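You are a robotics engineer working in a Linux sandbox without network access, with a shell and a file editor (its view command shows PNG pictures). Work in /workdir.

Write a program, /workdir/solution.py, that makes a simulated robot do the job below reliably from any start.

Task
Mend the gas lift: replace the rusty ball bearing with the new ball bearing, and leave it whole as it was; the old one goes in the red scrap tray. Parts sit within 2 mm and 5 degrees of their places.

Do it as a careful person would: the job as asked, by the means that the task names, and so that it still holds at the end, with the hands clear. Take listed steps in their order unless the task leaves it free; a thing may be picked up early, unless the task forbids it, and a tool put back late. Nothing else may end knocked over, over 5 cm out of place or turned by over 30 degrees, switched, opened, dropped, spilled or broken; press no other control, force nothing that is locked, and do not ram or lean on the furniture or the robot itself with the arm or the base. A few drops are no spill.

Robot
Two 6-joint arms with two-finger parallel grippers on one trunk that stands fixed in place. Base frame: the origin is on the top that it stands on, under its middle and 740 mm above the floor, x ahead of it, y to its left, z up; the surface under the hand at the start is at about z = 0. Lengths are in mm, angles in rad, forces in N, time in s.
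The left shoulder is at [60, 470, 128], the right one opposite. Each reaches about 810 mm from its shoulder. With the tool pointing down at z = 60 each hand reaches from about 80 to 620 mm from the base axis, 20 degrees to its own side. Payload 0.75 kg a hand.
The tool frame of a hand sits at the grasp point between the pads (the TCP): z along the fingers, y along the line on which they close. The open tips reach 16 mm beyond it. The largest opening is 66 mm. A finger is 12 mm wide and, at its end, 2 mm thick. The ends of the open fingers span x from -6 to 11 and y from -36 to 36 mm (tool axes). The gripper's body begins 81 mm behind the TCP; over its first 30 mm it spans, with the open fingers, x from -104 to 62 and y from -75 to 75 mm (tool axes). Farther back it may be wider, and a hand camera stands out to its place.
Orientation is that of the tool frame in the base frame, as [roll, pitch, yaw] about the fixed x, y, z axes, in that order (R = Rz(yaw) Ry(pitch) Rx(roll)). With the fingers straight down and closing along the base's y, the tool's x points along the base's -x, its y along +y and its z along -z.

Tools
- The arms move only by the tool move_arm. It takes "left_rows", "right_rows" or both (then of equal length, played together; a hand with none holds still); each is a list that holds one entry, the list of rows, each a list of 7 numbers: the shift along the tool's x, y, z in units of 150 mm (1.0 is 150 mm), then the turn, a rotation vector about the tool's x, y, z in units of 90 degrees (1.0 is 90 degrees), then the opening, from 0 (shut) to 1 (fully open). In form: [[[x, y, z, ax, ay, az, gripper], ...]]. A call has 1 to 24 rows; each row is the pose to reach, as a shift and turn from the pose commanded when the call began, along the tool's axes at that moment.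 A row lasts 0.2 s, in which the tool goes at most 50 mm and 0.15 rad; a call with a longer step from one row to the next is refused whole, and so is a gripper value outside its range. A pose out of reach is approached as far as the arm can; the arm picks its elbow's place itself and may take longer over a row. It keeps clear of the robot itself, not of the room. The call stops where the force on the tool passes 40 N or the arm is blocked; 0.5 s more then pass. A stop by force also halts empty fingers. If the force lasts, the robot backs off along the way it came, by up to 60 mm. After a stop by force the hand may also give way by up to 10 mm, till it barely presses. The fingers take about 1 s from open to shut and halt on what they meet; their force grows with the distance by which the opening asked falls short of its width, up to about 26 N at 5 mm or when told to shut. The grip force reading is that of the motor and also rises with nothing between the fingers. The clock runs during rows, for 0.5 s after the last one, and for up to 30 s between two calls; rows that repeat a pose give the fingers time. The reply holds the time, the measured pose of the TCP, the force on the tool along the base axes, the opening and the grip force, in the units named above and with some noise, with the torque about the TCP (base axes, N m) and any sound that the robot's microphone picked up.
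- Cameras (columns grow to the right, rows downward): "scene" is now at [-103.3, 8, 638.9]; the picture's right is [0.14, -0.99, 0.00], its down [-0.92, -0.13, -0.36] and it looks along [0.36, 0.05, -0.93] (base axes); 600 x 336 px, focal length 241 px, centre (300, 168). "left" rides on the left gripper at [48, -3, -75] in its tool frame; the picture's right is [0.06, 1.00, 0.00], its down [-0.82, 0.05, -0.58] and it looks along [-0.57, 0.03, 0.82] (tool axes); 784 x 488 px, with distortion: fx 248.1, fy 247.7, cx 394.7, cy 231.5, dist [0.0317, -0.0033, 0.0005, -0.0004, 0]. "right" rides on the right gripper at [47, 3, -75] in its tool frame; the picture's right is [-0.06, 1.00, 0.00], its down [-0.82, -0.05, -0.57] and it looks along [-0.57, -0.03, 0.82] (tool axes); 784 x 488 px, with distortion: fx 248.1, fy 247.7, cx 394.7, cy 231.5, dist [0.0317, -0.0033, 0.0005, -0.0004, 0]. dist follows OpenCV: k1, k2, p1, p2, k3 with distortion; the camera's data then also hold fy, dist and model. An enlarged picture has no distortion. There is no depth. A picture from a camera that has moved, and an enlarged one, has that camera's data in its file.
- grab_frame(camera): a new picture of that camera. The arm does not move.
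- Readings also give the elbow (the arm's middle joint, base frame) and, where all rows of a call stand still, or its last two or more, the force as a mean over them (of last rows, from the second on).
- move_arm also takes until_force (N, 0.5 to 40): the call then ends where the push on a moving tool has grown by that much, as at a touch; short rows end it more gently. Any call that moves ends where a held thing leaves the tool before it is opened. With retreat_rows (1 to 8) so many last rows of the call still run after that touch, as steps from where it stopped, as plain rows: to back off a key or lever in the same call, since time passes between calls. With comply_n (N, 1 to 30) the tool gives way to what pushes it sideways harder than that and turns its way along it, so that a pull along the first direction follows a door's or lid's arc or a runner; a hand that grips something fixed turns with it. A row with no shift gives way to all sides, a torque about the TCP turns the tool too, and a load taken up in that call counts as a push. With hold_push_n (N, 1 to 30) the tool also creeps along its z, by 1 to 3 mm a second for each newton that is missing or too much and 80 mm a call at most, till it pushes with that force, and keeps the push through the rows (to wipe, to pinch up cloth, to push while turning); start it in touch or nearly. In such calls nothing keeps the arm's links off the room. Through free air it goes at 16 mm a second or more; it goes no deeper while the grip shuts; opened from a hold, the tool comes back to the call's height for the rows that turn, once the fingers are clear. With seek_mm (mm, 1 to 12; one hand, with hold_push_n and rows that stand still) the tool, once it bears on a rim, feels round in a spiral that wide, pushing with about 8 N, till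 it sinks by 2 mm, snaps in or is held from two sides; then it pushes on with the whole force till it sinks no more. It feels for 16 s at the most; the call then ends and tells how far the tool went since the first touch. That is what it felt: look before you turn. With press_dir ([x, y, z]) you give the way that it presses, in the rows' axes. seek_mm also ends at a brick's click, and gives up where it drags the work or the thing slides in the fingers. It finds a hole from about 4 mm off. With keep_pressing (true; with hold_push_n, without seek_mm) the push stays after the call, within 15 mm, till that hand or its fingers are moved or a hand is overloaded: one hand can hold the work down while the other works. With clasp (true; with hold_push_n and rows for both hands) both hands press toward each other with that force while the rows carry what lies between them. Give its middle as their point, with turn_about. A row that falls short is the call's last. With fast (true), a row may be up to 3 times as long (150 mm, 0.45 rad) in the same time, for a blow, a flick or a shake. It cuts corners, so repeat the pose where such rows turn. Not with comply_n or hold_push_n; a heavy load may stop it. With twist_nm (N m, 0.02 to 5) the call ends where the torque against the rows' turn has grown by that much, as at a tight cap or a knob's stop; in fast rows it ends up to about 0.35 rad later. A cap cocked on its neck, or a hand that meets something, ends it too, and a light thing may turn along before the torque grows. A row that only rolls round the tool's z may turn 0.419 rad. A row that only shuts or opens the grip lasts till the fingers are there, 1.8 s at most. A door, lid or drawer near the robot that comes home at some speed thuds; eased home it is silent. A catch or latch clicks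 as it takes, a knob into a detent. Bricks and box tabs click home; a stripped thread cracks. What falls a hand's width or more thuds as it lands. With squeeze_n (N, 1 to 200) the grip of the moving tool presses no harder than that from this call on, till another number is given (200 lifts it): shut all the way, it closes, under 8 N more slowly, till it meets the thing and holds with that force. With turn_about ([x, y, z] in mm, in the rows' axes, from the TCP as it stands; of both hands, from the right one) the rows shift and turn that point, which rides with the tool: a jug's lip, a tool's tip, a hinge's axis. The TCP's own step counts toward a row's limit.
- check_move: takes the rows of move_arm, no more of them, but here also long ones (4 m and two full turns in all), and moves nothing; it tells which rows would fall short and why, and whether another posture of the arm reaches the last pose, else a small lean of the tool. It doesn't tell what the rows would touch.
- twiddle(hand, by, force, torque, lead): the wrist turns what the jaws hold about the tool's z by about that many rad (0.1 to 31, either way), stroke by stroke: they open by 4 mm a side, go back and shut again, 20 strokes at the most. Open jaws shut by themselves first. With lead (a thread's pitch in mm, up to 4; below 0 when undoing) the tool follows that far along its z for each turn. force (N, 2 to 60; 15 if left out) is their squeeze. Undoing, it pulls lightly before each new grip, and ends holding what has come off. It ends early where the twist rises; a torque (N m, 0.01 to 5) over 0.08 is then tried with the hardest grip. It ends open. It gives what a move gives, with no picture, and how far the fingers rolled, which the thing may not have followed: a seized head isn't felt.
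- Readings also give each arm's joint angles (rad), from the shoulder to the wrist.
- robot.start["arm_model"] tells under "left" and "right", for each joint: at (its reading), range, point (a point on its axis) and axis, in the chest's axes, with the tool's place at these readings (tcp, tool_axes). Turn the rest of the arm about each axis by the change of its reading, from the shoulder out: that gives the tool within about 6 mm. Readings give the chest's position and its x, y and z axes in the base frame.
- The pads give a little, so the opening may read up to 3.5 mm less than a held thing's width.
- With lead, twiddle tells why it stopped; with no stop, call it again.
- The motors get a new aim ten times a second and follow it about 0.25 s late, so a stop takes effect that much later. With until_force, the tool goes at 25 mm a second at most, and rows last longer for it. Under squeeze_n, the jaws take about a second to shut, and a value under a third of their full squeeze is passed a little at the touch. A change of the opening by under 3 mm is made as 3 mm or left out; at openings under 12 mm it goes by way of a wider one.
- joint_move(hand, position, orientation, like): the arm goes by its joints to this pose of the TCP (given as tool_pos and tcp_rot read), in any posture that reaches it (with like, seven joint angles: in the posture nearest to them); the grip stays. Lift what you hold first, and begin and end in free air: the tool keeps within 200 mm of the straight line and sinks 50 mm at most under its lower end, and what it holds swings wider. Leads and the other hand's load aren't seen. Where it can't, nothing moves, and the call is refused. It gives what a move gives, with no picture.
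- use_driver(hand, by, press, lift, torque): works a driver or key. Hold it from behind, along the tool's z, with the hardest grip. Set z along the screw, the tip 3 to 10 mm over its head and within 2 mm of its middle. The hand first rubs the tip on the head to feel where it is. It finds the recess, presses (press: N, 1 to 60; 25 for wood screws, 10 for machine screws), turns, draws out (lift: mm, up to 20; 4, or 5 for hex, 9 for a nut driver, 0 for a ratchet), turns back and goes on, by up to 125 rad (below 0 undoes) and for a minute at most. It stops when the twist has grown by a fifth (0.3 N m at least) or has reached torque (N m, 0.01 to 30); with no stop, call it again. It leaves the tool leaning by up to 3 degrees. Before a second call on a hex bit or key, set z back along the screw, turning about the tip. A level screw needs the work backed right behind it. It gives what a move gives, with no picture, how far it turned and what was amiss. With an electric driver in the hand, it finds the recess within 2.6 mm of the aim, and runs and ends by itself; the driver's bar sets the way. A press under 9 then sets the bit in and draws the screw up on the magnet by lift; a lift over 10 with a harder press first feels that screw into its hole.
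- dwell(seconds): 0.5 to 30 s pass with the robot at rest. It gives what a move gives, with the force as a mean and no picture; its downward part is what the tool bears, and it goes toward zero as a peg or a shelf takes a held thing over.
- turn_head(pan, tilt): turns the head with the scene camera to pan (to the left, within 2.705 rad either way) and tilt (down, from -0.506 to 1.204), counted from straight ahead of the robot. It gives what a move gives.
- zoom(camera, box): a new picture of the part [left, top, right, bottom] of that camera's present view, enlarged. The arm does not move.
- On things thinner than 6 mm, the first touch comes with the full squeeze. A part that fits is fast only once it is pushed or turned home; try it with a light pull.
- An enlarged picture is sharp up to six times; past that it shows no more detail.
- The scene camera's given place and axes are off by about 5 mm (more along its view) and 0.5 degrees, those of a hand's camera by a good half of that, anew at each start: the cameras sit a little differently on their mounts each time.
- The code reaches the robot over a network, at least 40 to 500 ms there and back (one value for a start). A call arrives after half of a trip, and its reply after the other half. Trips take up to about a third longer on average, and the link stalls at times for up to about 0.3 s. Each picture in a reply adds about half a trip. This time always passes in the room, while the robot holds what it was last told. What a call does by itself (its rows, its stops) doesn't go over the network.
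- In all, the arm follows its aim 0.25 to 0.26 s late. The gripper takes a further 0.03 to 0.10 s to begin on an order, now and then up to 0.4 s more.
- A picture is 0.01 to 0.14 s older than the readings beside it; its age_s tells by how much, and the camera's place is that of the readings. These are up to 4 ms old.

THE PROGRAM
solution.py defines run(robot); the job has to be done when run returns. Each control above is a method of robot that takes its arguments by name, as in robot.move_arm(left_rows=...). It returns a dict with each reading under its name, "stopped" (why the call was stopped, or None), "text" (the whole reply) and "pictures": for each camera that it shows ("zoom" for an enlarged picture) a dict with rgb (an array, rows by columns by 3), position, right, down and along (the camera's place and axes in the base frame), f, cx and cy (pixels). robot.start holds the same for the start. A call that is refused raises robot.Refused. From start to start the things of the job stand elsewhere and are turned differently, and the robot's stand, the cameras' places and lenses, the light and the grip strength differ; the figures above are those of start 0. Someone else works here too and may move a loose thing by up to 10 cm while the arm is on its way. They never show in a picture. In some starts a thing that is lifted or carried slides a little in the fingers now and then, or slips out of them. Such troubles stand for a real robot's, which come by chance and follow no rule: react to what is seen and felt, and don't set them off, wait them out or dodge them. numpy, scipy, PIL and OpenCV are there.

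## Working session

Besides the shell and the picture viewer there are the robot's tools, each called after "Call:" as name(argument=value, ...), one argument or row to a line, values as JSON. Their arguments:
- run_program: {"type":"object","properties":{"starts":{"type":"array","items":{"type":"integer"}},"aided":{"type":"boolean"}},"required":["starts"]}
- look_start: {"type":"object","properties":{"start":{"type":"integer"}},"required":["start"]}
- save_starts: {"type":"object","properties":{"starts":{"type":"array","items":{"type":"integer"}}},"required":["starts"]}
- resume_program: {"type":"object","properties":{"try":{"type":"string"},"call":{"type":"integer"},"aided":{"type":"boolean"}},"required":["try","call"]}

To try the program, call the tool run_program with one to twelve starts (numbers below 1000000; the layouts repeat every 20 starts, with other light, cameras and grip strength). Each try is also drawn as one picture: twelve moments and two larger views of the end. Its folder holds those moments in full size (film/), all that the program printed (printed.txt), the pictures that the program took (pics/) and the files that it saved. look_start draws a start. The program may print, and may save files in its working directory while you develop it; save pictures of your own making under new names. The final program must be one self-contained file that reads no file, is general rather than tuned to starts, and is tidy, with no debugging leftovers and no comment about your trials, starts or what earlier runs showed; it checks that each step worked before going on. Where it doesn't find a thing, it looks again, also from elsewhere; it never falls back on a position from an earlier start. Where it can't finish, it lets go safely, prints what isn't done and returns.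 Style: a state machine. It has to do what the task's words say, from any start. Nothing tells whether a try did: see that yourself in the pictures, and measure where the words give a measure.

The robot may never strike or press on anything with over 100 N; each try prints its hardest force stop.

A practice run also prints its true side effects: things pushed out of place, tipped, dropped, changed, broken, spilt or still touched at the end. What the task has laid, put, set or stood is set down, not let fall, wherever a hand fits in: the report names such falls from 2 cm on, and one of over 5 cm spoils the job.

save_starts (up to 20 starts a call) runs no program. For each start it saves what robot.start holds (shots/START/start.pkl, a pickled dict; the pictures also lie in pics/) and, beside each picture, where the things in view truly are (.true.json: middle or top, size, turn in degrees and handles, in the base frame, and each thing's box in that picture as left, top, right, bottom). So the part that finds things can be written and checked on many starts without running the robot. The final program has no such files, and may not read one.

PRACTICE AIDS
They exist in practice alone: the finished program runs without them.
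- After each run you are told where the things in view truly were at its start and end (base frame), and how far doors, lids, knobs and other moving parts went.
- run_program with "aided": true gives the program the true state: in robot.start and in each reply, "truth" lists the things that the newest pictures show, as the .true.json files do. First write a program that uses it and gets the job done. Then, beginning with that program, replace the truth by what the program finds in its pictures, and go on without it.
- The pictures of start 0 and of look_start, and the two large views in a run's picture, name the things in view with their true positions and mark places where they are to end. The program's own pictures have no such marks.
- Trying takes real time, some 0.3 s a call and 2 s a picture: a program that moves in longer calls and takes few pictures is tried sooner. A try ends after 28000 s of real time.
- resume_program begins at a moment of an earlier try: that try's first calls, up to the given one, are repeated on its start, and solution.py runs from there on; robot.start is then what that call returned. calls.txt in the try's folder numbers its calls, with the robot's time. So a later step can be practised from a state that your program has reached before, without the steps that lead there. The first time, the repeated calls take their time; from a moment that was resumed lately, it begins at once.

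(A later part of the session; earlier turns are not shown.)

View /workdir/runs/039_start58/film.png

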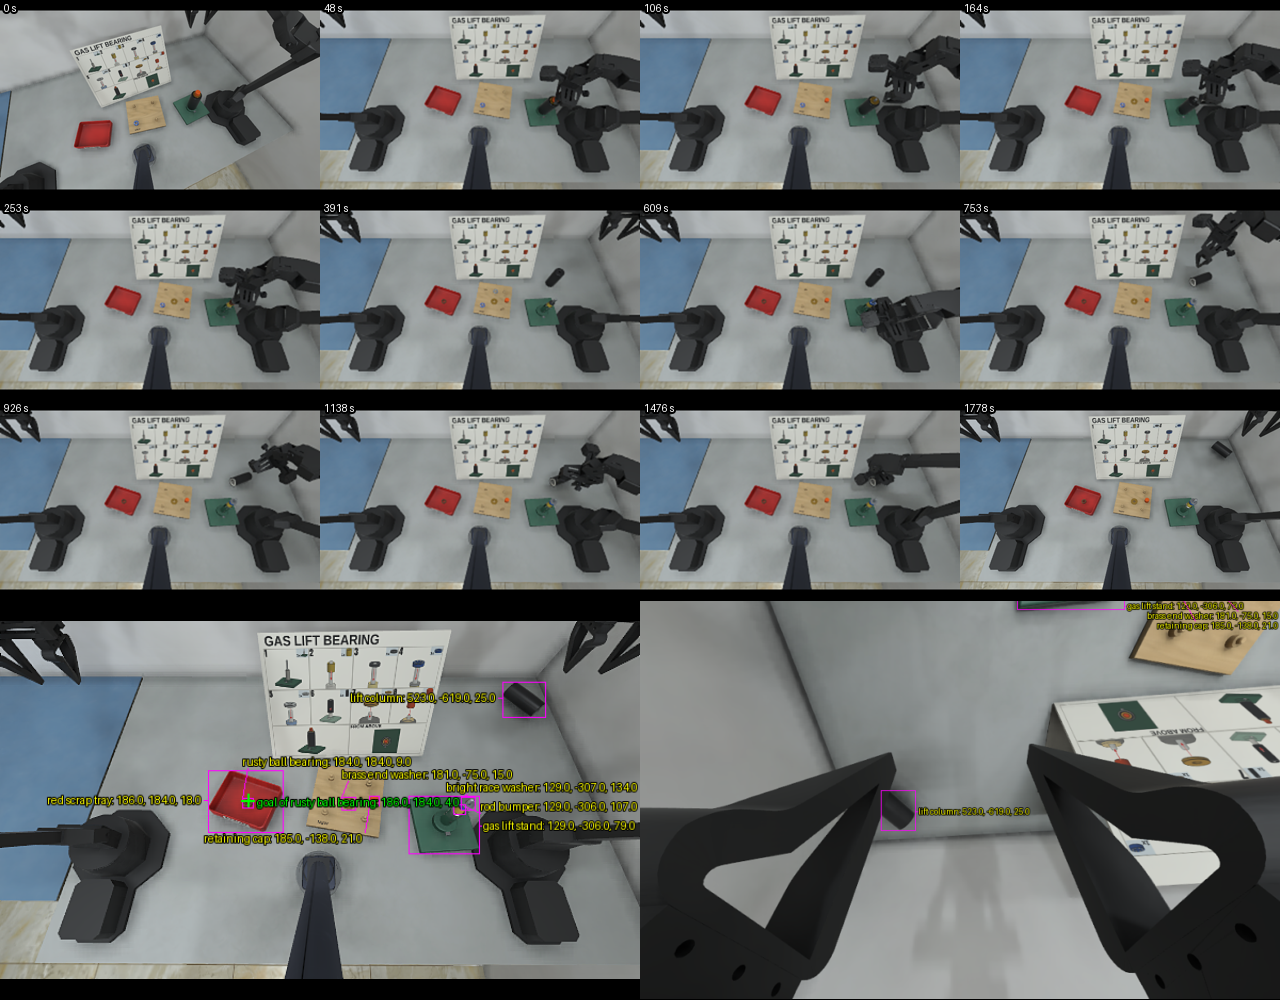

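```bash
cd /workdir && grep -n "^==\|Trouble\|PLAN" runs/039_start58/log.txt | awk '{$1=$1};1' | sed 's/ cpu.*//' | cut -c1-150 | sed -n '30,260p' | awk 'BEGIN{ORS=""} /==/{print " " $2 substr($3,1,3) "@" $NF; next} {print "\n" $0 "\n"}' | cut -c1-900
```

```text
 carrybra@87 line_upbra@88 set_downbra@93 inspectbra@98 nextbra@102
156: PLAN right tilt -0 heading -0 from [ 124.54 -306.29 140.8 ] lean 0 to [ 279.9 -389.9 105.5] lean 0 None
 approachcol@104 graspcol@107 liftcol@112 carrycol@143 line_upcol@144 set_downcol@147 inspectcol@151 nextcol@154
231: PLAN right tilt -0 heading -0 from [ 124.54 -306.29 137. ] lean 0 to [231.44 -77.17 17. ] lean 0 board
 approachbri@156 graspbri@159 liftbri@166 carrybri@170 line_upbri@171 set_downbri@177 inspectbri@182 nextbri@186
281: PLAN right tilt -0 heading -0 from [ 124.54 -306.29 132. ] lean 0 to [198.63 -5.24 21. ] lean 0 board
 approachrus@188 grasprus@191 liftrus@197 carryrus@202 line_uprus@203 set_downrus@208 inspectrus@212 nextrus@216
331: PLAN left tilt -0 heading 0 from [198.81 -6.8 21. ] lean 0 to [185.47 188.85 13. ] lean 0 scrap tray
 approachrus@220 grasprus@224 liftrus@235 carryrus@240 line_uprus@241 set_downrus@245 inspectrus@250 nextrus@254
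384: PLAN right tilt -0 heading 0 from [146.46 -10.22 31. ] lean 0 to [ 124.54 -306.29 132. ] lean 0 stand
 approachnew@257 graspnew@261 liftnew@269 carrynew@274 line_upnew@275 set_downnew@287 inspectnew@291 nextnew@295
444: PLAN right tilt -0 heading 0 from [231.16 -80.74 17. ] lean 0 to [ 124.54 -306.29 137. ] lean 0 stand
 approachbri@297 graspbri@300 liftbri@310 carrybri@313 line_upbri@314
476:Trouble in LINE_UP: the bright washer slipped out of the fingers
 recoverbri@318 nextbri@321 searchbri@321 inspectbri@321 nextbri@324 searchbri@324 inspectbri@327 nextbri@330 searchbri@330 inspectbri@330 nextbri@333 searchbri@333 inspectbri@335 nextbri@338
602: PLAN right tilt 30 heading -120 from [ 33.92 -304.95 5. ] lean 0 to [231.44 -77.17 17. ] lean 0 board
 approachbri@427 graspbri@431 liftbri@439 carrybri@443 line_upbri@445 set_downbri@450 inspectbri@454 nextbri@458
650: PLAN right tilt -0 heading 0 from [224.69 -76.04 17. ] lean 0 to [ 124.54 -306.29 137. ] lean 0 stand
 approachbri@460 graspbri@463 liftbri@474 carrybri@478 line_upbri@479 set_downbri@489 inspectbri@493 nextbri@497
709: PLAN right tilt -0 heading 0 from [ 283.66 -390.63 105.5 ] lean 0 to [ 124.54 -306.29 140.8 ] lean 0 stand
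 approachcol@499 graspcol@501 liftcol@510 carrycol@514
735:Trouble in CARRY: the column slipped out of the fingers
 recovercol@515 nextcol@518 searchcol@518 inspectcol@521 nextcol@523
750: PLAN right tilt 50 heading 108 from [ 321.76 -483.98 23.84] lean 91 to [ 279.9 -449.9 105.5] lean 0 None
 approachcol@573 nextcol@576
819: PLAN right tilt -24 heading -159 from [ 281.11 -455.71 42.14] lean 80 to [ 279.9 -529.9 105.5] lean 0 None
 approachcol@689 nextcol@693
885: PLAN right tilt 40 heading -78 from [ 272.32 -385.34 42.03] lean 80 to [ 339.9 -429.9 105.5] lean 0 None
 approachcol@774
891:Trouble in APPROACH: the column is not where it was
 recovercol@777 inspectcol@779 nextcol@784
903: PLAN right tilt 50 heading -78 from [ 280.6 -387.56 25.24] lean 89 to [ 319.9 -489.9 105.5] lean 0 None
 approachcol@832
909:Trouble in APPROACH: the column is not where it was
 recovercol@835 inspectcol@837 nextcol@840
919: PLAN right tilt 50 heading -77 from [ 279.7 -387.39 25.36] lean 89 to [ 399.9 -429.9 105.5] lean 0 None
 approachcol@888
925:Trouble in APPROACH: the column is not where it was
 recovercol@891 inspectcol@893 nextcol@896
935: PLAN right tilt 50 heading -77 from [ 279.88 -387.28 25.36] lean 89 to [ 379.9 -489.9 105.5] lean 0 None
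 approachcol@944
941:Trouble in APPROACH: the column is not where it was
 recovercol@947 inspectcol@949 nextcol@952
951: PLAN right tilt 50 heading -77 from [ 279.04 -387.66 23.97] lean 90 to [ 339.9 -549.9 105.5] lean 0 None
 approachcol@999 nextcol@1002
983: PLAN right tilt 35 heading -71 from [ 289.44 -399.72 54.57] lean 72 to [ 439.9 -469.9 105.5] lean 0 None
 approachcol@1065 nextcol@1068
1096: PLAN right tilt 40 heading -64 from [ 256.51 -386.75 23.64] lean 95 to [ 269.16 -546.01 23.4 ] lean 90 None
 approachcol@1213 nextcol@1216
1103: PLAN right tilt -40 heading 101 from [ 280.14 -382.63 31.77] lean 86 to [ 199.9 -629.9 105.5] lean 0 None
 approachcol@1259 nextcol@1262
1187: PLAN right tilt -40 heading 101 from [ 281.14 -386.7 26.36] lean 89 to [ 399.9 -549.9 105.5] lean 0 None
 approachcol@1407 nextcol@1409
1239: PLAN right tilt -40 heading 100 from [ 284.03 -383.02 25.11] lean 89 to [ 323.49 -542.72 23.79] lean 90 None
 approachcol@1525 graspcol@1527 liftcol@1538 carrycol@1541 line_upcol@1543
1271:Trouble in LINE_UP: the column slipped out of the fingers
 recovercol@1547 nextcol@1550 searchcol@1550 inspectcol@1553 nextcol@1557
1288: PLAN right tilt -0 heading 103 from [ 282.62 -653.4 23.76] lean 90 to [ 467.72 -477.73 23.59] lean 90 None
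 approachcol@1592
1295:Trouble in APPROACH: the right arm fell short
 recovercol@1596 inspectcol@1598 nextcol@1600
1304: PLAN right tilt -0 heading 103 from [ 282.02 -652.73 23.76] lean 91 to [ 424.02 -640.2 23.76] lean 90 None
 approachcol@1635 nextcol@1638
1313: PLAN right tilt -5 heading 103 from [ 274.36 -646.32 23.74] lean 92 to [ 358.76 -658.23 23.85] lean 90 None
 approachcol@1675 nextcol@1677
1334: PLAN right tilt -20 heading 103 from [ 274.6 -653.68 23.76] lean 93 to [ 461.12 -679.19 23.84] lean 90 None
 approachcol@1722 graspcol@1724 liftcol@1730 carrycol@1733 line_upcol@1735 set_downcol@1739 inspectcol@1743 nextcol@1749
1379: PLAN right tilt -35 heading 91 from [ 492.27 -688.08 23.83] lean 90 to [ 396.31 -697.08 23.79] lean 90 None
 approachcol@1766 graspcol@1769 liftcol@1776 carrycol@1779
1403:Trouble in CARRY: the right arm was stopped on its way
 recovercol@1780 give_upcol@1780
```

```bash
cd /workdir && sed -n '728,945p' runs/039_start58/log.txt | grep -v "mv check" | awk '{$1=$1};1' | sed -E 's/([0-9])\.[0-9]+([] ])/\1\2/g' | cut -c1-170 | head -90
```

```text
512 mv r 2 [ -2 -2 -15] -> [307.2, -396.6, 103] F [0.0, -0.2, -5] o 48.1
513 mv r 2 [ 2 -0 0] -> [308.1, -397.0, 106] F [3.3, 1.0, -3] o 48.1
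miss [-0 0 -1] 2
514 mv r 2 [ -2 -0 -12] -> [306.9, -396.2, 115] F [-0.2, 0.0, -5] o 48.1
miss [0 0 0] 2
== carry column call 514
515 mv r 13 [ 134 113 -182 ] -> [272.6, -338.7, 190] F [0.0, -1.1, -2] o 0 (right hand): the held thing left the tool; the comma
Trouble in CARRY: the column slipped out of the fingers
== recover column call 515
517 mv r 1 [0. 0. 0.] -> [272.6, -338.7, 190] F [-2.0, -0.3, -0] o 61.4
518 mv r 4 [ -1 -5. -39] -> [273.7, -337.8, 226] F [-0.5, 0.1, -2] o 61.4
miss [-1 -0 -5] 1
== next column call 518
== search column call 518
519 mv r 9 [ 50 -144 -61 ] -> [319.5, -476.3, 305] F [-4.2, -0.1, -3] o 65.5
520 mv joint [ 320 -477 306] [320.0, -477.8, 304]
fit#141 P:column [132] share 0 moved [ 27 -60 -78] [83 33 0. ] at [ 320 -481 27] lean 90 n 74 col [-0 0]
fit#142 P:column [132] share 0 moved [ -6 -39 -44] [ 78 -20 0. ] at [ 328 -204 72] lean 81 n 74 col [-0. -0]
== inspect column call 521
522 mv r 13 [ 73 111 192] -> [241.3, -383.8, 107] F [0.7, -0.4, 1] o 65.5
fit#143 P:column [133] share 0 moved [ 21 -51 -79 ] [83 36 0. ] at [ 321 -483 26 ] lean 91 n 74 col [0. 0]
== next column call 523
PLAN right tilt 50 heading 108 from [ 321 -483 23] lean 91 to [ 279 -449 105] lean 0 None cpu 0.7
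== approach column call 573
574 mv r 24 [-108 -47 -17] -> [321.7, -452.9, 146] F [-2.8, 2.8, -1] o 61.4
575 mv r 6 [26 -4 27] -> [327.4, -457.6, 112] F [0.7, -1.0, 1] o 61.4
fit#144 P:column [134] share 0 moved [-12 -7 4] [-1 -0 0] at [ 309 -491 28] lean 90 n 1 col [-0 0]
fit#145 P:column [134] share 0 moved [-19 -20 -58] [ 32 -72 0. ] at [ 281 -455 47] lean 80 n 74 col [-0 0]
== next column call 576
PLAN right tilt -24 heading -159 from [ 281 -455 42] lean 80 to [ 279 -529 105] lean 0 None cpu 2.1
== approach column call 689
690 mv r 24 [-32 -9 -18] -> [327.9, -447.8, 143] F [-1.0, 0.3, -0] o 61.4
691 mv r 24 [ 0 1 -9 ] -> [331.5, -450.5, 155] F [3.2, -0.6, 1] o 61.4
692 mv r 4 [-10 -13 23] -> [330.6, -450.3, 153] F [-2.0, -0.1, -1] o 61.4
fit#146 P:column [135] share 0 moved [-0 0 4 ] [ 1 -1 2] at [ 280 -454 46] lean 81 n 1 col [-0 0]
fit#147 P:column [135] share 0 moved [-13 -45 -87] [91 40 0. ] at [ 314 -480 18] lean 100 n 74 col [-0 0. ]
== next column call 693
PLAN right tilt 40 heading -78 from [ 272 -385 42] lean 80 to [ 339 -429 105] lean 0 None cpu 0.1
== approach column call 774
775 mv r 24 [ 7 7 -14 ] -> [328.7, -450.1, 170] F [-3.7, -0.3, -2] o 61.4
776 mv r 24 [31 4 18 ] -> [305.5, -432.0, 155] F [1.2, 0.1, 1] o 61.4
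fit#148 P:column [136] share 0 moved [11 -2 4] [ 0 0 -0] at [ 283 -387 46 ] lean 80 n 1 col [-0. 0]
fit#149 P:column [136] share 0 moved [ 38 -54 -85] [97 53 0. ] at [ 331 -487 19] lean 111 n 74 col [-0 0]
Trouble in APPROACH: the column is not where it was
== recover column call 777
778 mv r 1 [0. 0. 0.] -> [305.3, -432.4, 154] F [0.8, 0.1, 1] o 61.4
779 mv r 4 [-22 4 -25] -> [306.3, -431.6, 184] F [0.0, -0.1, -3] o 61.4
miss [-1. -0 -0] 1
== inspect column call 779
780 mv r 24 [ 56 -40 -33] -> [242.8, -395.2, 172] F [2.4, 0.4, 0] o 65.5
781 mv r 2 [18 1 13] -> [228.6, -392.3, 155] F [0.4, -0.5, 3] o 65.5
fit#150 P:column [137] share 0 moved [ 29 -51 -81] [83 36 0. ] at [ 323 -484 24] lean 91 n 74 col [-0 0]
783 mv r 2 [-3 0 18] -> [235.9, -395.9, 134] F [-2.9, -1.4, -2] o 65.5
fit#151 P:column [138] share 0 moved [ 20 -48 -80] [83 35 0. ] at [ 322 -484 25] lean 91 n 74 col [-0 0]
== next column call 784
PLAN right tilt 50 heading -78 from [ 280 -387 25] lean 89 to [ 319 -489 105] lean 0 None cpu 0.4
== approach column call 832
833 mv r 24 [-90 -23 -10] -> [313.5, -435.6, 175] F [-0.6, -1.0, -0] o 61.4
834 mv r 3 [26 3 23] -> [313.4, -434.0, 142] F [1.6, -0.3, 1] o 61.4
fit#152 P:column [139] share 0 moved [6 4 7 ] [-0 -0 -0] at [ 287. -383 33] lean 89 n 1 col [0. 0]
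fit#153 P:column [139] share 0 moved [ 34 -52 -83] [96 49 0. ] at [ 335 -488 21] lean 109 n 74 col [0. 0]
Trouble in APPROACH: the column is not where it was
== recover column call 835
836 mv r 1 [0. 0. 0.] -> [312.8, -434.0, 141] F [0.4, 0.0, 1] o 61.4
837 mv r 4 [-26 1 -22] -> [314.0, -432.2, 170] F [-0.8, -0.4, -4] o 61.4
miss [-1 -1 1] 1
== inspect column call 837
838 mv r 24 [ 25 -28. -31] -> [274.9, -403.9, 173] F [3.9, -0.5, 2] o 65.5
839 mv r 5 [44 8 24] -> [240.1, -393.0, 141] F [0.8, -0.5, 3] o 65.5
fit#154 P:column [140] share 0 moved [ 21 -47 -83] [83 36 0. ] at [ 322 -483 21] lean 91 n 74 col [-0 0]
== next column call 840
PLAN right tilt 50 heading -77 from [ 279 -387 25] lean 89 to [ 399 -429 105] lean 0 None cpu 0.4
== approach column call 888
889 mv r 24 [-90 -22 -5] -> [313.9, -434.4, 174] F [0.3, -0.6, 1] o 61.4
890 mv r 3 [26 3 23 ] -> [313.9, -433.4, 139] F [2.1, 1.1, 0] o 61.4
fit#155 P:column [141] share 0 moved [7 0 7] [-0 -0 0] at [ 287 -387 33] lean 89 n 1 col [-0. 0]
fit#156 P:column [141] share 0 moved [ 35 -54 -82 ] [96 50 0. ] at [ 336 -490 22 ] lean 109 n 74 col [0 0]
Trouble in APPROACH: the column is not where it was
== recover column call 891
892 mv r 1 [0. 0. 0.] -> [313.7, -433.6, 138] F [1.0, 0.2, 2] o 61.4
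893 mv r 4 [-27 1 -22] -> [315.2, -431.8, 168] F [-0.5, -0.2, -3] o 61.4
miss [-1 -1 -0] 1
== inspect column call 893
894 mv r 24 [ 26 -27 -32] -> [274.4, -405.8, 171] F [3.4, 0.5, 1] o 65.5
895 mv r 5 [44 9 24 ] -> [236.7, -393.1, 140] F [1.2, -0.6, 3] o 65.5
fit#157 P:column [142] share 0 moved [ 21 -48 -81] [83 36 0. ] at [ 322 -483 23] lean 91 n 74 col [0. 0]
== next column call 896
PLAN right tilt 50 heading -77 from [ 279 -387 25] lean 89 to [ 379 -489 105] lean 0 None cpu 0.4
== approach column call 944
945 mv r 24 [-91 -22 -6] -> [313.3, -435.0, 172] F [-1.5, -1.7, -0] o 61.4
```

```bash
cd /workdir && cat src/f_plan.py
```

```text
# ---------------------------------------------------------------- planning a move

HOVER = 45.0                         # the gap under the hand, or under its load, for a first look
PLAIN_TILTS = np.radians([-12, 34])  # of the tool, at which its camera sees a fixture well
ALL_TILTS = np.radians([-42, 72])
MOST_SITES = 40                      # of one kind that are considered
MOST_CHECKS = 5                      # of the robot's reach, for one way of holding a part
GRASP_TILTS = np.radians(np.arange(-40, 51, 5))
HEADINGS = np.radians(np.arange(-165, 166, 15))


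def tilt_of(pose):
    """By how much a tool's fingers are swung the way that its camera looks."""
    return np.arctan2(-pose.R[2, 0], -pose.R[2, 2])


def wrapped(angle):
    return (angle + np.pi) % (2 * np.pi) - np.pi


@dataclass
class Move:
    hand: Hand
    part: Part
    source: Site
    tool: Pose     # takes the part from the source
    target: Site


class Planner:
    """Chooses grasps, and sites to put parts on, that are clear and within reach."""

    def __init__(self, kit, head, hands):
        self.kit, self.head, self.hands = kit, head, hands
        self.taken = []   # places that are not free, or were tried for an awkward part

    def nearest_first(self, point):
        return sorted(self.hands, key=lambda hand: norm(point - hand.shoulder))

    def takers(self, part):
        """The hands that may take a part, the nearest first."""
        return self.nearest_first(part.site.pose.p)[:1 if part.site.on_rod else 2]

    def finisher(self, part):
        """The hand that puts a part where it finally belongs."""
        return self.nearest_first(self.kit.home(part).pose.p)[0]

    def is_open(self, points):
        """Whether points of the table lie clear of the trunk, the arms' pedestals and the wall."""
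        clear = [(apart(points, hand.shoulder) > 150) & (points[:, 1] > hand.wall + 25)
                 & (apart(points, hand.shoulder - [150, 0, 0]) > 110) for hand in self.hands]
        return np.all([norm(points) > 70, *clear], 0)

    def plan(self, part):
        """The Move for a part: to where it belongs, else to a better place to wait; or None."""
        source, goal, finisher = part.site, self.kit.goal(part), self.finisher(part)
        reach = apart(source.pose.p, finisher.shoulder)

        def is_better(hand, site):
            return (source.on_rod or part.fallen or (hand is finisher and not site.fixture)
                    or apart(site.pose.p, finisher.shoulder) < reach - 20)

        direct = goal and finisher in self.takers(part)
        return direct and self.first_move(finisher, part, [[goal]]) or self.park(part, is_better)

    def make_room(self, part):
        """For a part that cannot be moved: a Move that clears its side or the board; or None."""
        kit, source = self.kit, part.site
        via_board = self.takers(part)[0] is not self.finisher(part)
        for other in sorted(kit.parts, key=lambda other: -other.height):
            site, berth = other.site, 40 + 1.6 * other.height
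            movable = not site.on_rod or (other is kit.column and not source.on_rod)
            hinders = (apart(site.pose.p, source.pose.p) < berth
                       or (via_board and site.fixture is kit.board))
            if other is not part and movable and hinders:
                move = self.park(kit.stack()[-1] if site.on_rod else other, lambda _, free: (
                    not free.fixture and apart(free.pose.p, source.pose.p) > berth + 20))
                if move:
                    part.fallen |= not source.on_rod
                    return move
        return None

    def park(self, part, suits):
        """The Move to a site where a part can wait and that suits(hand, site); or None."""
        for hand in self.takers(part):
            move = self.first_move(hand, part, [[site for site in sites if suits(hand, site)]
                                                for sites in self.parking(hand, part)])
            if move:
                if not (part.site.on_rod or move.target.fixture):
                    self.taken.append(move.target.pose(part.middle))
                return move
        return None

    def first_move(self, hand, part, lists):
        """The Move to a site in the first of these lists that a hand can manage; or None."""
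        for sites, tools in zip(lists, tee(self.grasps(hand, part), len(lists))):
            for tool in tools if sites else []:
                site = self.site_for(hand, part, tool.inverse() * part.site.pose, sites)
                if site:
                    return Move(hand, part, part.site, tool, site)
        return None

    def grasps(self, hand, part):
        """A clear pose of the tool for each way of holding a part, the most natural first."""
        site = part.site
        depth = part.depth if site.on_rod else min(part.depth, part.height)
        tries = Counter()
        for _, heading, tilt, roll, way, anchor in sorted(self.ways(hand, part, depth)):
            R = turn(roll * site.pose.axis) @ hand.facing(site.pose.p, tilt, heading)
            pad = [PAD_X + part.is_ring * np.clip(7 * np.sin(tilt), -2, 3), 0, TIP_Z - depth / 2]
            tool = Pose(R, site.pose(-anchor * UP) - R @ pad)
            hover = tool.shifted(max(self.threading(part, site) + 12, HOVER + depth) * UP)
            if tries[tilt, way] >= MOST_CHECKS or not all(map(hand.spans, (hover, tool))):
                continue
            rise = max(hand.cramped(tool, part), 0)
            if rise < 1.2 + depth / 4:
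                tries[tilt, way] += 1
                if hand.reaches([hover, tool]):
                    tries[tilt, way] = MOST_CHECKS
                    yield tool.shifted(rise * UP)

    @staticmethod
    def ways(hand, part, depth):
        """Ways to take a part: a cost, the tool's heading, tilt and roll about the part's axis,
        the further tilt that would stand the part up, and how far below its top the pads come.
        """
        site, axis = part.site, part.site.pose.axis
        along = bearing(axis) - bearing(site.pose.p - hand.shoulder)
        anchor = part.height * (0.38 if axis[2] > -0.5 else 0.62)
        anchor = anchor if site.lean > UPRIGHT else depth / 2
        lying = abs(axis[2]) < 0.5
        if norm(axis[:2]) < 1e-3:
            ways = [(heading, 0, site.lean / 2, anchor) for heading in HEADINGS]
        else:
            most = 3 if part.is_ring else int(lying)
            ways = [(wrapped(along + (side < 0) * np.pi), roll, side * site.lean, anchor)
                    for side in (1, -1) for roll in 0.35 * np.arange(-most, most + 1)]
        if lying and part.height < 2 * part.radius:   # by its ends, which leaves it lying
            ways += [(wrapped(along + side * np.pi / 2), 0, 0, part.height / 2) for side in (1, -1)]
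        return [(max(1.3 * abs(tilt), abs(tilt + righting)) + 0.3 * abs(heading) + 5 * abs(roll)
                 - 0.01 * tilt, heading, tilt, roll, righting, anchor)
                for (heading, roll, righting, anchor), tilt in product(ways, GRASP_TILTS)
                if abs(heading) < 2.9]

    def parking(self, hand, part):
        """Lists of free sites where a part can wait, on the board and on the table.

        The last three are for a toppled part: the hand, turned sideways, stands it up,
        or it puts the part in the open so that the next grasp can.
        """
        kit = self.kit
        points = kit.board.pose(lattice((65, 65, 0), 5) + kit.board.floor * UP)
        room = sum(kit.ground(points, part.radius + gap, part) <= kit.board.floor + 3
                   for gap in (18, 22, 26, 30))
        free = (room > 0) & (kit.ground(points, part.radius + 80, part) < 100)
        free &= (norm(points) > 125) & self.untaken(points) & (part is not kit.column)
        reach = np.maximum(*(norm(points - one.shoulder) for one in (hand, self.finisher(part))))
        on_board = points[free][np.argsort((reach - 20 * room)[free])]

        most = 440 if hand is self.finisher(part) else 580
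        points = hand.shoulder * [1, 1, 0] + lattice((most, most, 0), 20)
        reach = apart(points, hand.shoulder)
        points = points[(reach > 210) & (reach < most + 10)]
        points = points[(norm(points) > 150) & (points[:, 0] > 0)]
        points = points[(kit.ground(points, part.radius + 45, part) == 0) & self.untaken(points)]
        points = points[(kit.board.distance(points) > part.height + 5) & self.head.bare(points, 40)]
        points = points[np.argsort(norm(points - kit.home(part).pose.p))]
        roomy = points[(kit.ground(points, 205, part) < 60) & (not part.is_ring)]
        turned = list(product(roomy[:MOST_SITES], (np.pi / 2, -np.pi / 2, 0)))
        return ([Site(part.resting(UP, point), kit.board) for point in on_board[:MOST_SITES]],
                [Site(part.resting(UP, point)) for point in points],
                [Site(part.resting(UP, point), heading=heading) for point, heading in turned],
                [Site(part.resting(side * hand.facing(point)[:, 1], point), heading=heading)
                 for side, (point, heading) in product((1, -1), turned)],
                [Site(part.resting(-UP, point)) for point in roomy[:MOST_SITES]])

    def untaken(self, points):
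        return np.all([apart(points, place) > 50 for place in self.taken], 0)

    def placing_pose(self, hand, hold, site):
        """The tool's pose that puts a part, held so, on a site."""
        R = hand.facing(site.pose.p, heading=site.heading)
        R = swing(R @ hold.axis, site.pose.axis) @ R
        return Pose(R, site.pose.p - R @ hold.p)

    def site_for(self, hand, part, hold, sites):
        """The first of these sites on which a hand can put a part, held so; or None."""
        checks = 0
        for site in sites:
            tool = self.placing_pose(hand, hold, site)
            low, high = PLAIN_TILTS if site.fixture else ALL_TILTS
            hover = tool.shifted((self.threading(part, site) + HOVER) * UP)
            askew = angle_between(tool.R[:, 1], hand.facing(site.pose.p, 0, site.heading)[:, 1])
            if (low < tilt_of(tool) < high and askew < 0.5 and checks < MOST_CHECKS
                    and hand.spans(hover) and hand.spans(tool) and hand.cramped(tool, part) < 4):
                if hand.reaches([hover, tool]):
                    return site
                checks += 1
        return None

    @staticmethod
    def threading(part, site):
        """How far a part slides down the rod to a site."""
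        return ROD_TOP - part.seat if site.on_rod else 0

    def viewing_pose(self, hand, part, site):
        """A pose from which a hand has a free view of a part, and of one end of a lying one."""
        top = np.r_[site.pose(part.middle)[:2], site.pose(part.hull())[:, 2].max()]
        lying = not part.is_ring and abs(site.pose.axis[2]) < 0.8
        poses = []
        for heading in sorted(HEADINGS, key=abs):
            forward = -hand.facing(top, 0, heading)[:, 0]
            if lying and not 0.75 < abs(forward @ unit(site.pose.axis * [1, 1, 0])) < 0.92:
                continue
            point = top + (HOVER + TIP_Z) * UP - lying * (part.height / 2 + 45) * forward
            point[:2] *= max(1, (TRUNK - 15) / norm(point[:2]))
            pose = hand.cleared(hand.over(point, heading, 0.25 * lying), 15)
            ray = np.linspace(top + 25 * UP, pose(hand.mount.p), 12)
            free = (self.kit.ground(ray, part.radius, part) < ray[:, 2]).all()
            if site.on_rod or (free and hand.spans(pose)):
                return pose
            poses += [pose] * int(hand.spans(pose))
        if not poses:
            raise Trouble(f"the {hand.name} hand cannot look where the {part.name} may be")
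        return poses[0]
```

```bash
cd /workdir && grep -E "^ *fit#1(4[1-9]|5[0-9]|6[0-9]) " runs/039_start58/log.txt | awk '{print $1,$2,$3,$5}' | tr '\n' ';'; python3 dev/show.py 3 039_start58 143 144 145 150 152 153
```

```text
fit#141 P:column [132] 0.76;fit#142 P:column [132] 0.49;fit#143 P:column [133] 0.70;fit#144 P:column [134] 0.30;fit#145 P:column [134] 0.51;fit#146 P:column [135] 0.30;fit#147 P:column [135] 0.73;fit#148 P:column [136] 0.42;fit#149 P:column [136] 0.34;fit#150 P:column [137] 0.71;fit#151 P:column [138] 0.75;fit#152 P:column [139] 0.35;fit#153 P:column [139] 0.39;fit#154 P:column [140] 0.73;fit#155 P:column [141] 0.36;fit#156 P:column [141] 0.40;fit#157 P:column [142] 0.73;fit#158 P:column [143] 0.34;fit#159 P:column [143] 0.40;fit#160 P:column [144] 0.69;fit#161 P:column [145] 0.37;fit#162 P:column [145] 0.43;fit#163 P:column [146] 0.28;fit#164 P:column [146] 0.42;fit#165 P:column [147] 0.19;fit#166 P:column [147] 0.52;fit#167 P:column [148] 0.79;fit#168 P:column [149] 0.76;fit#169 P:column [150] 0.78;
```

View /workdir/m.png

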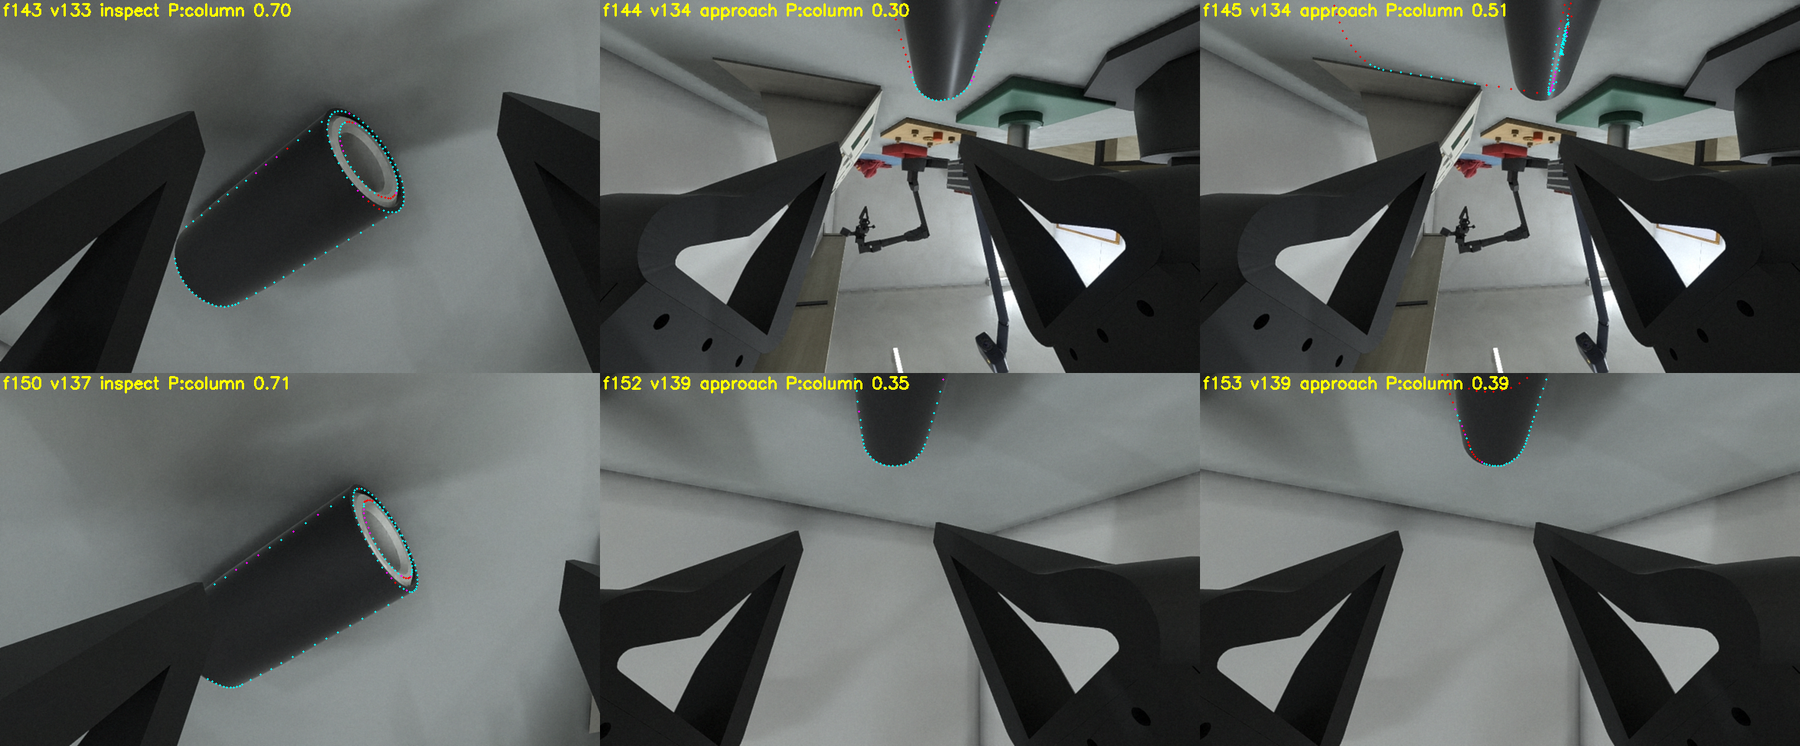

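```bash
cd /workdir && cat src/c_things.py
```

```text
# ---------------------------------------------------------------- the things of the job

ROD_RADIUS, ROD_TOP, ROD_BEVEL = 5.0, 158.0, 1.5
STAND_STEPS = [(28, 35), (14, 118), (ROD_RADIUS, ROD_TOP)]   # radius and top of each
PEG_STEPS = [(10, 22), (4, 28)]
PEGS = np.array([[-50, 50, 0], [50, 50, 0], [50, -50, 0], [-50, -50, 0]])
EASEL_HALF, EASEL_SLOPE, EASEL_TOP = 250.0, 1.3, 300.0
UPRIGHT = np.radians(7)   # a part that leans less than this counts as upright


@dataclass(eq=False)
class Fixture:
    """A box-shaped thing against which places are measured."""
    name: str
    half: tuple
    floor: float          # the height at which a thing lies on it
    edge_heights: tuple   # the heights of the edges on its near and on its far side
    tone: np.ndarray
    pose: Pose = None

    def corners(self, margin=0.0):
        signs = np.array([[1, 1], [1, -1], [-1, -1], [-1, 1]])
        return np.c_[signs * np.add(self.half, margin), np.full(4, self.edge_heights[1])]

    def shape(self, eye):
        return slab(self.half, *self.edge_heights, eye, self.tone)

    def distance(self, points):
        """How far points lie outside it, seen from above; negative inside."""
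        beyond = abs(self.pose.inverse()(points)[..., :2]) - self.half
        return norm(np.maximum(beyond, 0)) + np.minimum(beyond.max(-1), 0)

    def nearest_alike(self, pose):
        """Of the turns of a pose in which it looks the same, the nearest to its known one."""
        period = np.pi / 2 if self.half[0] == self.half[1] else np.pi
        known = self.pose.R if self.pose else np.eye(3)
        turns = np.round(turn_of(pose.R @ known.T)[2] / period)
        return Pose(turn(-turns * period * UP) @ pose.R, pose.p)


@dataclass
class Site:
    """Where and how a part lies, or is to lie."""
    pose: Pose
    fixture: Fixture = None   # None on the open table
    on_rod: bool = False
    heading: float = 0.0      # of the tool that puts the part there

    @property
    def lean(self):
        return angle_between(self.pose.axis, UP)

    def is_near(self, other):
        return (norm(self.pose.p - other.pose.p) < 7
                and angle_between(self.pose.axis, other.pose.axis) < UPRIGHT)


@dataclass(eq=False)
class Part:
    """A round part. Its frame sits in the middle of its top, with z along its axis."""
    name: str
    radius: float
    height: float
    bevel: float        # of its outer edge
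    bores: tuple        # the radius of the hole in its top and of that in its underside
    seat: float         # the height of its foot on the rod
    depth: float        # how far below its top the fingertips take it
    colour: tuple       # its chroma under white light
    balls: float = 0    # how far a bearing's balls stand out of its cage
    play: float = 14    # how much wider than the part the fingers open
    black: bool = False
    site: Site = None   # None while it is held or lost
    fallen: bool = False

    @property
    def is_ring(self):
        return self.height < self.radius

    @property
    def foot(self):
        return -self.height * UP

    @property
    def middle(self):
        return self.foot / 2

    def width(self, hold):
        """Its size between the pads when it has this pose in the tool frame."""
        return self.height if abs(hold.axis[1]) > 0.7 else 2 * self.radius

    def hull(self, margin=0.0):
        radius = self.radius + margin
        return np.vstack([hoop(radius, margin), hoop(radius, -self.height - margin)])

    def resting(self, axis, point):
        """Its pose with this axis on a floor, with its middle over a point of that floor."""
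        pose = Pose(swing(UP, axis))
        shift = [*pose(self.middle)[:2], pose(self.hull())[:, 2].min()]
        return pose.shifted(point - shift)

    def axes(self):
        """The directions that its axis may have when it has come to rest."""
        if self.is_ring:
            return [UP] + [axis for lean in np.radians([15, 30, 45])
                           for axis in hoop(np.sin(lean), np.cos(lean), 10)]
        return [UP, -UP] + [axis for lean in np.radians([72, 90, 108])
                            for axis in hoop(np.sin(lean), np.cos(lean), 24)]

    def body(self):
        """The radius of its side, and the heights between which that lies."""
        return self.radius, self.balls + self.bevel / 2 - self.height, -self.balls - self.bevel

    def shape(self, eye, rod=0.0):
        """Its edges as they show from the eye, with a rod standing so far out of it."""
        _, low, high = self.body()
        edges = [circle(self.radius, high, count=64), circle(self.radius, low)]
        if self.bevel:
            edges.append(circle(self.radius - self.bevel, 0, count=16))
        if not self.is_ring:
            edges.append(flanks(self.radius, low, high, eye, int(self.height / 12) + 6))
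        edges = [unhidden(np.vstack(edges), eye, [self.body()])]
        mouth = 0.6 if self.bevel else 0
        if self.bores[0] and eye[2] > 0:
            edges.append(circle(self.bores[0], -self.balls - mouth, count=24))
            edges.append(circle(self.bores[0] + mouth, -self.balls, count=24))
        if eye[2] < -self.height:
            edges.append(circle(self.bores[1], -self.height))
        edges = np.vstack(edges)
        return unhidden(edges, eye, [(ROD_RADIUS, low, rod)]) if rod > 0 else edges

    def is_like(self, log):
        """Whether these colours could be the part's."""
        tolerance = 0.4 if self.black else 0.14 + 0.35 * norm(self.colour)
        return norm(chroma(log) - self.colour) < tolerance

    def skin(self):
        """Points that show its colour, clear of a bearing's balls."""
        if self.is_ring:
            radii = self.bores[0] + 0.7, self.radius - self.bevel - 0.7
            return np.vstack([hoop(radius, -self.balls) for radius in radii])
        return np.vstack([hoop(0.8 * self.radius, share * self.foot[2]) for share in (0, 0.5, 1)])

    def recognise(self, view, poses, shifts, spread, rod=0.0):
        """Try it in these poses at these shifts; returns the pose found and its score.

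        The first pose is the likely one, and may be adjusted by the spread only.
        """
        def shape(eye):
            return self.shape(eye, rod)

        step = np.sort(norm(shifts - shifts[0]))[1]
        guesses = []
        for pose in poses:
            scores = match(view, shape, pose, shifts, 0.6 * step)
            scores -= 0.04 * norm(shifts) / norm(shifts).max()
            for _ in range(1 if guesses[2:] else 3):
                best = shifts[scores.argmax()]
                guesses.append((scores.max(), pose.shifted(best)))
                scores[norm(shifts - best) < 2 + step] = -1
        results = [(fit([view], shape, pose, spread, [2 * step, 0.6, 0.3])[0], 0.01 * rank)
                   for rank, (_, pose) in enumerate(guesses[:3])]
        for _, pose in sorted(guesses[3:], key=lambda guess: -guess[0])[:4]:
            reaches = [3 * step, 2 * step, step, 0.6, 0.3]
            results.append((fit([view], shape, pose, [0.2] * 3 + [4] * 3, reaches)[0], 0.05))
        return max(((pose, self.score(view, pose, shape) - doubt) for pose, doubt in results),
                   key=lambda result: result[1])

    def score(self, view, pose, shape):
        log, hidden = view.sample(view.project(pose(self.skin()))[None])
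        if hidden.all() or not self.is_like(np.median(log[~hidden], 0)):
            return 0.0
        return match(view, shape, pose, np.zeros((1, 3)), 0.3)[0]

    def right_way_round(self, view, pose, likely):
        """The pose or its reverse, as the end that shows tells, else as a likely axis does.

        The top is plain. The cap's underside has a dark hole, the column's a white bush.
        """
        eye, (_, low, high) = pose.inverse()(view.pose.p), self.body()
        end = np.clip(eye[2], low, high)
        if abs(unit(eye - end * UP)[2]) < 0.4:
            right = pose.axis @ likely > 0
        else:
            shares, contrast = ((0.72, 0.95), 0.5) if self.black else ((0.72, 0.2), 0.2)
            rings = pose([hoop(share * self.radius, end) for share in shares])
            light, dark = np.median(view.sample(view.project(rings))[0][..., 0], 1)
            right = (light > dark + contrast) == (end == low)
        return pose if right else pose * Pose(turn([np.pi, 0, 0]), self.foot)

    def spots(self, view, middle, half):
        """Places on the table, the likeliest first, where the picture may show it."""
        step = self.radius / 8
        level = 6 + min(self.height, self.radius)
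        log, hidden, grid = view.plan(middle + level * UP, half, step)
        dark = log[..., 1] < np.percentile(log[..., 1], 75) - 0.7
        like = self.is_like(log) & ~hidden
        if norm(self.colour) < 0.15:
            like &= dark == self.black
        inner, outer = (cv2.GaussianBlur(like.astype(np.float32), (0, 0), size) for size in (4, 12))
        scores = inner - outer
        if self.is_ring and (inner > 0.2).any():
            scores[inner > 0.2] += match(view, self.shape, Pose(p=middle + level * UP),
                                         grid[inner > 0.2] - middle - level * UP, 0.6 * step)
        peaks = (scores > 0.2) & (scores == cv2.dilate(scores, np.ones((21, 21))))
        return grid[peaks][np.argsort(-scores[peaks])] * [1, 1, 0]


class Kit:
    """The fixtures and the parts, with what is known of their places."""

    def __init__(self):
        self.stand = Fixture("stand", (70, 70), 14, (0, 13.7), GREEN)
        self.board = Fixture("board", (90, 90), 12, (12, 12), WOOD)
        self.tray = Fixture("scrap tray", (75, 60), 4, (0, 35), RED)
        self.fixtures = [self.stand, self.board, self.tray]
        self.easel = None   # the middle of the front edge of the leaflet's easel
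        self.cap = Part("retaining cap", 11.05, 18, 1.5, (0, 5), 147, 13, (0.8, -0.55))
        self.brass = Part("brass washer", 17, 5, 0.3, (5.45, 5.45), 141, 5, (0.24, -0.7), play=8)
        self.column = Part("column", 23.85, 105.5, 1.8, (5.6, 18), 35.3, 24, (0, 0), black=True)
        self.bright = Part("bright washer", 13.5, 5, 0.3, (5.45, 5.45), 132, 6.5, (0, 0.03))
        self.rusty = Part("rusty bearing", 12.5, 9, 0, (6, 6), 123, 8, (0.4, -0.22), 1.25)
        self.new = Part("new bearing", 12.5, 9, 0, (6, 6), 123, 9, (-0.4, 0.35), 1.25)
        self.dark = Part("dark washer", 11.5, 5, 0.3, (5.45, 5.45), 118, 5, (0, 0), black=True)
        self.wanted = [self.dark, self.new, self.bright, self.column, self.brass, self.cap]
        self.parts = [self.dark, self.rusty, *self.wanted[1:]]

    # ---- what is to be done

    def stack(self):
        """The parts on the rod, from below."""
        return [part for part in self.parts if part.site and part.site.on_rod]

    def loose_near(self, point, distance):
        """The parts that lie off the rod within a distance of a point."""
        return [part for part in self.parts
                if part.site and not part.site.on_rod and apart(part.site.pose.p, point) < distance]

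    def is_scrapped(self):
        site = self.rusty.site
        return site is not None and self.tray.distance(site.pose.p) < 0

    def home(self, part):
        """The fixture on which a part is to end."""
        return self.tray if part is self.rusty else self.stand

    def goal(self, part):
        """The site where the part belongs by now; None if it has to wait."""
        if part is self.rusty:
            return Site(part.resting(UP, self.tray.pose(self.tray.floor * UP)), self.tray)
        below = [other for other in self.stack() if other is not part]
        return self.rod_site(part) if below == self.wanted[:self.wanted.index(part)] else None

    def next_part(self):
        """The part to move next; None when the job is done."""
        stack = self.stack()
        fallen = [part for part in self.parts if part.fallen and part not in stack[:-1]]
        if fallen:
            return fallen[0]
        if stack != self.wanted[:len(stack)]:
            return stack[-1]
        if not self.is_scrapped():
            return self.rusty
        return self.wanted[len(stack)] if stack != self.wanted else None

    # ---- sites and obstacles

    def rod_site(self, part, foot=None):
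        top = (foot or part.seat) + part.height
        return Site(self.stand.pose.shifted(top * UP), self.stand, on_rod=True)

    def loose_site(self, part, pose, exact=False):
        """The site of a part that was seen in this pose, exact in height or not, off the rod."""
        middle, hull = pose(part.middle), pose(part.hull())
        floors = self.ground(np.linspace(middle, hull, 4), 1, part).ravel()
        lowest = hull[:, 2].min()
        floor = floors[abs(floors - lowest).argmin()]
        if exact and lowest > floor + 3.5:   # it lies on another part
            floor = lowest
        level = abs(pose.axis[2]) > np.cos(UPRIGHT)
        axis = np.sign(pose.axis[2]) * UP if level else pose.axis
        fixture = min(self.fixtures, key=lambda fixture: fixture.distance(middle))
        return Site(part.resting(axis, np.r_[middle[:2], floor]),
                    fixture if fixture.distance(middle) < 30 else None)

    def ground(self, points, margin=0.0, but=None):
        """The height of the tallest thing within a margin of each point, but for one part."""
        posts = [(self.stand.pose.p, *step) for step in STAND_STEPS]
        posts += [(peg, *step) for peg in self.board.pose(PEGS) for step in PEG_STEPS]
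        for part in self.parts:
            if part.site and part is not but:
                top = part.site.pose(part.hull())[:, 2].max()
                spine = part.site.pose(np.linspace(0, part.foot, 5 if part.site.lean else 1))
                posts += [(place, part.radius, top) for place in spine]
        heights = [top * (apart(points, place) < radius + margin)
                   for place, radius, top in posts]
        heights += [fixture.floor * (fixture.distance(points) < margin)
                    for fixture in self.fixtures]
        wall = abs(self.tray.distance(points) + 1.5) < margin + 1.5
        x, y, _ = np.moveaxis(self.easel.inverse()(points), -1, 0)
        ramp = np.clip(EASEL_SLOPE * (x + margin), 0, EASEL_TOP) * (abs(y) < EASEL_HALF + margin)
        return np.max([*heights, wall * self.tray.edge_heights[1], ramp], 0)

    def stand_shape(self, eye):
        """The stand with the rims of the parts on it and what shows of the rod."""
        stack = self.stack()
        cylinders = [(part.radius, part.seat, part.seat + part.height + part.body()[2])
                     for part in stack]
        edges = [self.stand.shape(eye)]
        edges += [circle(radius, top, slack=0.5) for radius, _, top in cylinders[-3:]]
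        if self.cap not in stack:
            face = stack[-1].seat + stack[-1].height
            edges.append(circle(ROD_RADIUS, ROD_TOP - ROD_BEVEL, count=24))
            edges.append(circle(ROD_RADIUS - ROD_BEVEL, ROD_TOP, count=16))
            edges.append(flanks(ROD_RADIUS, face, ROD_TOP - ROD_BEVEL, eye, 8))
        cylinders += [(ROD_RADIUS, 96, ROD_TOP - ROD_BEVEL), (14, 0, 96)]
        return unhidden(np.vstack(edges), eye, cylinders)
```

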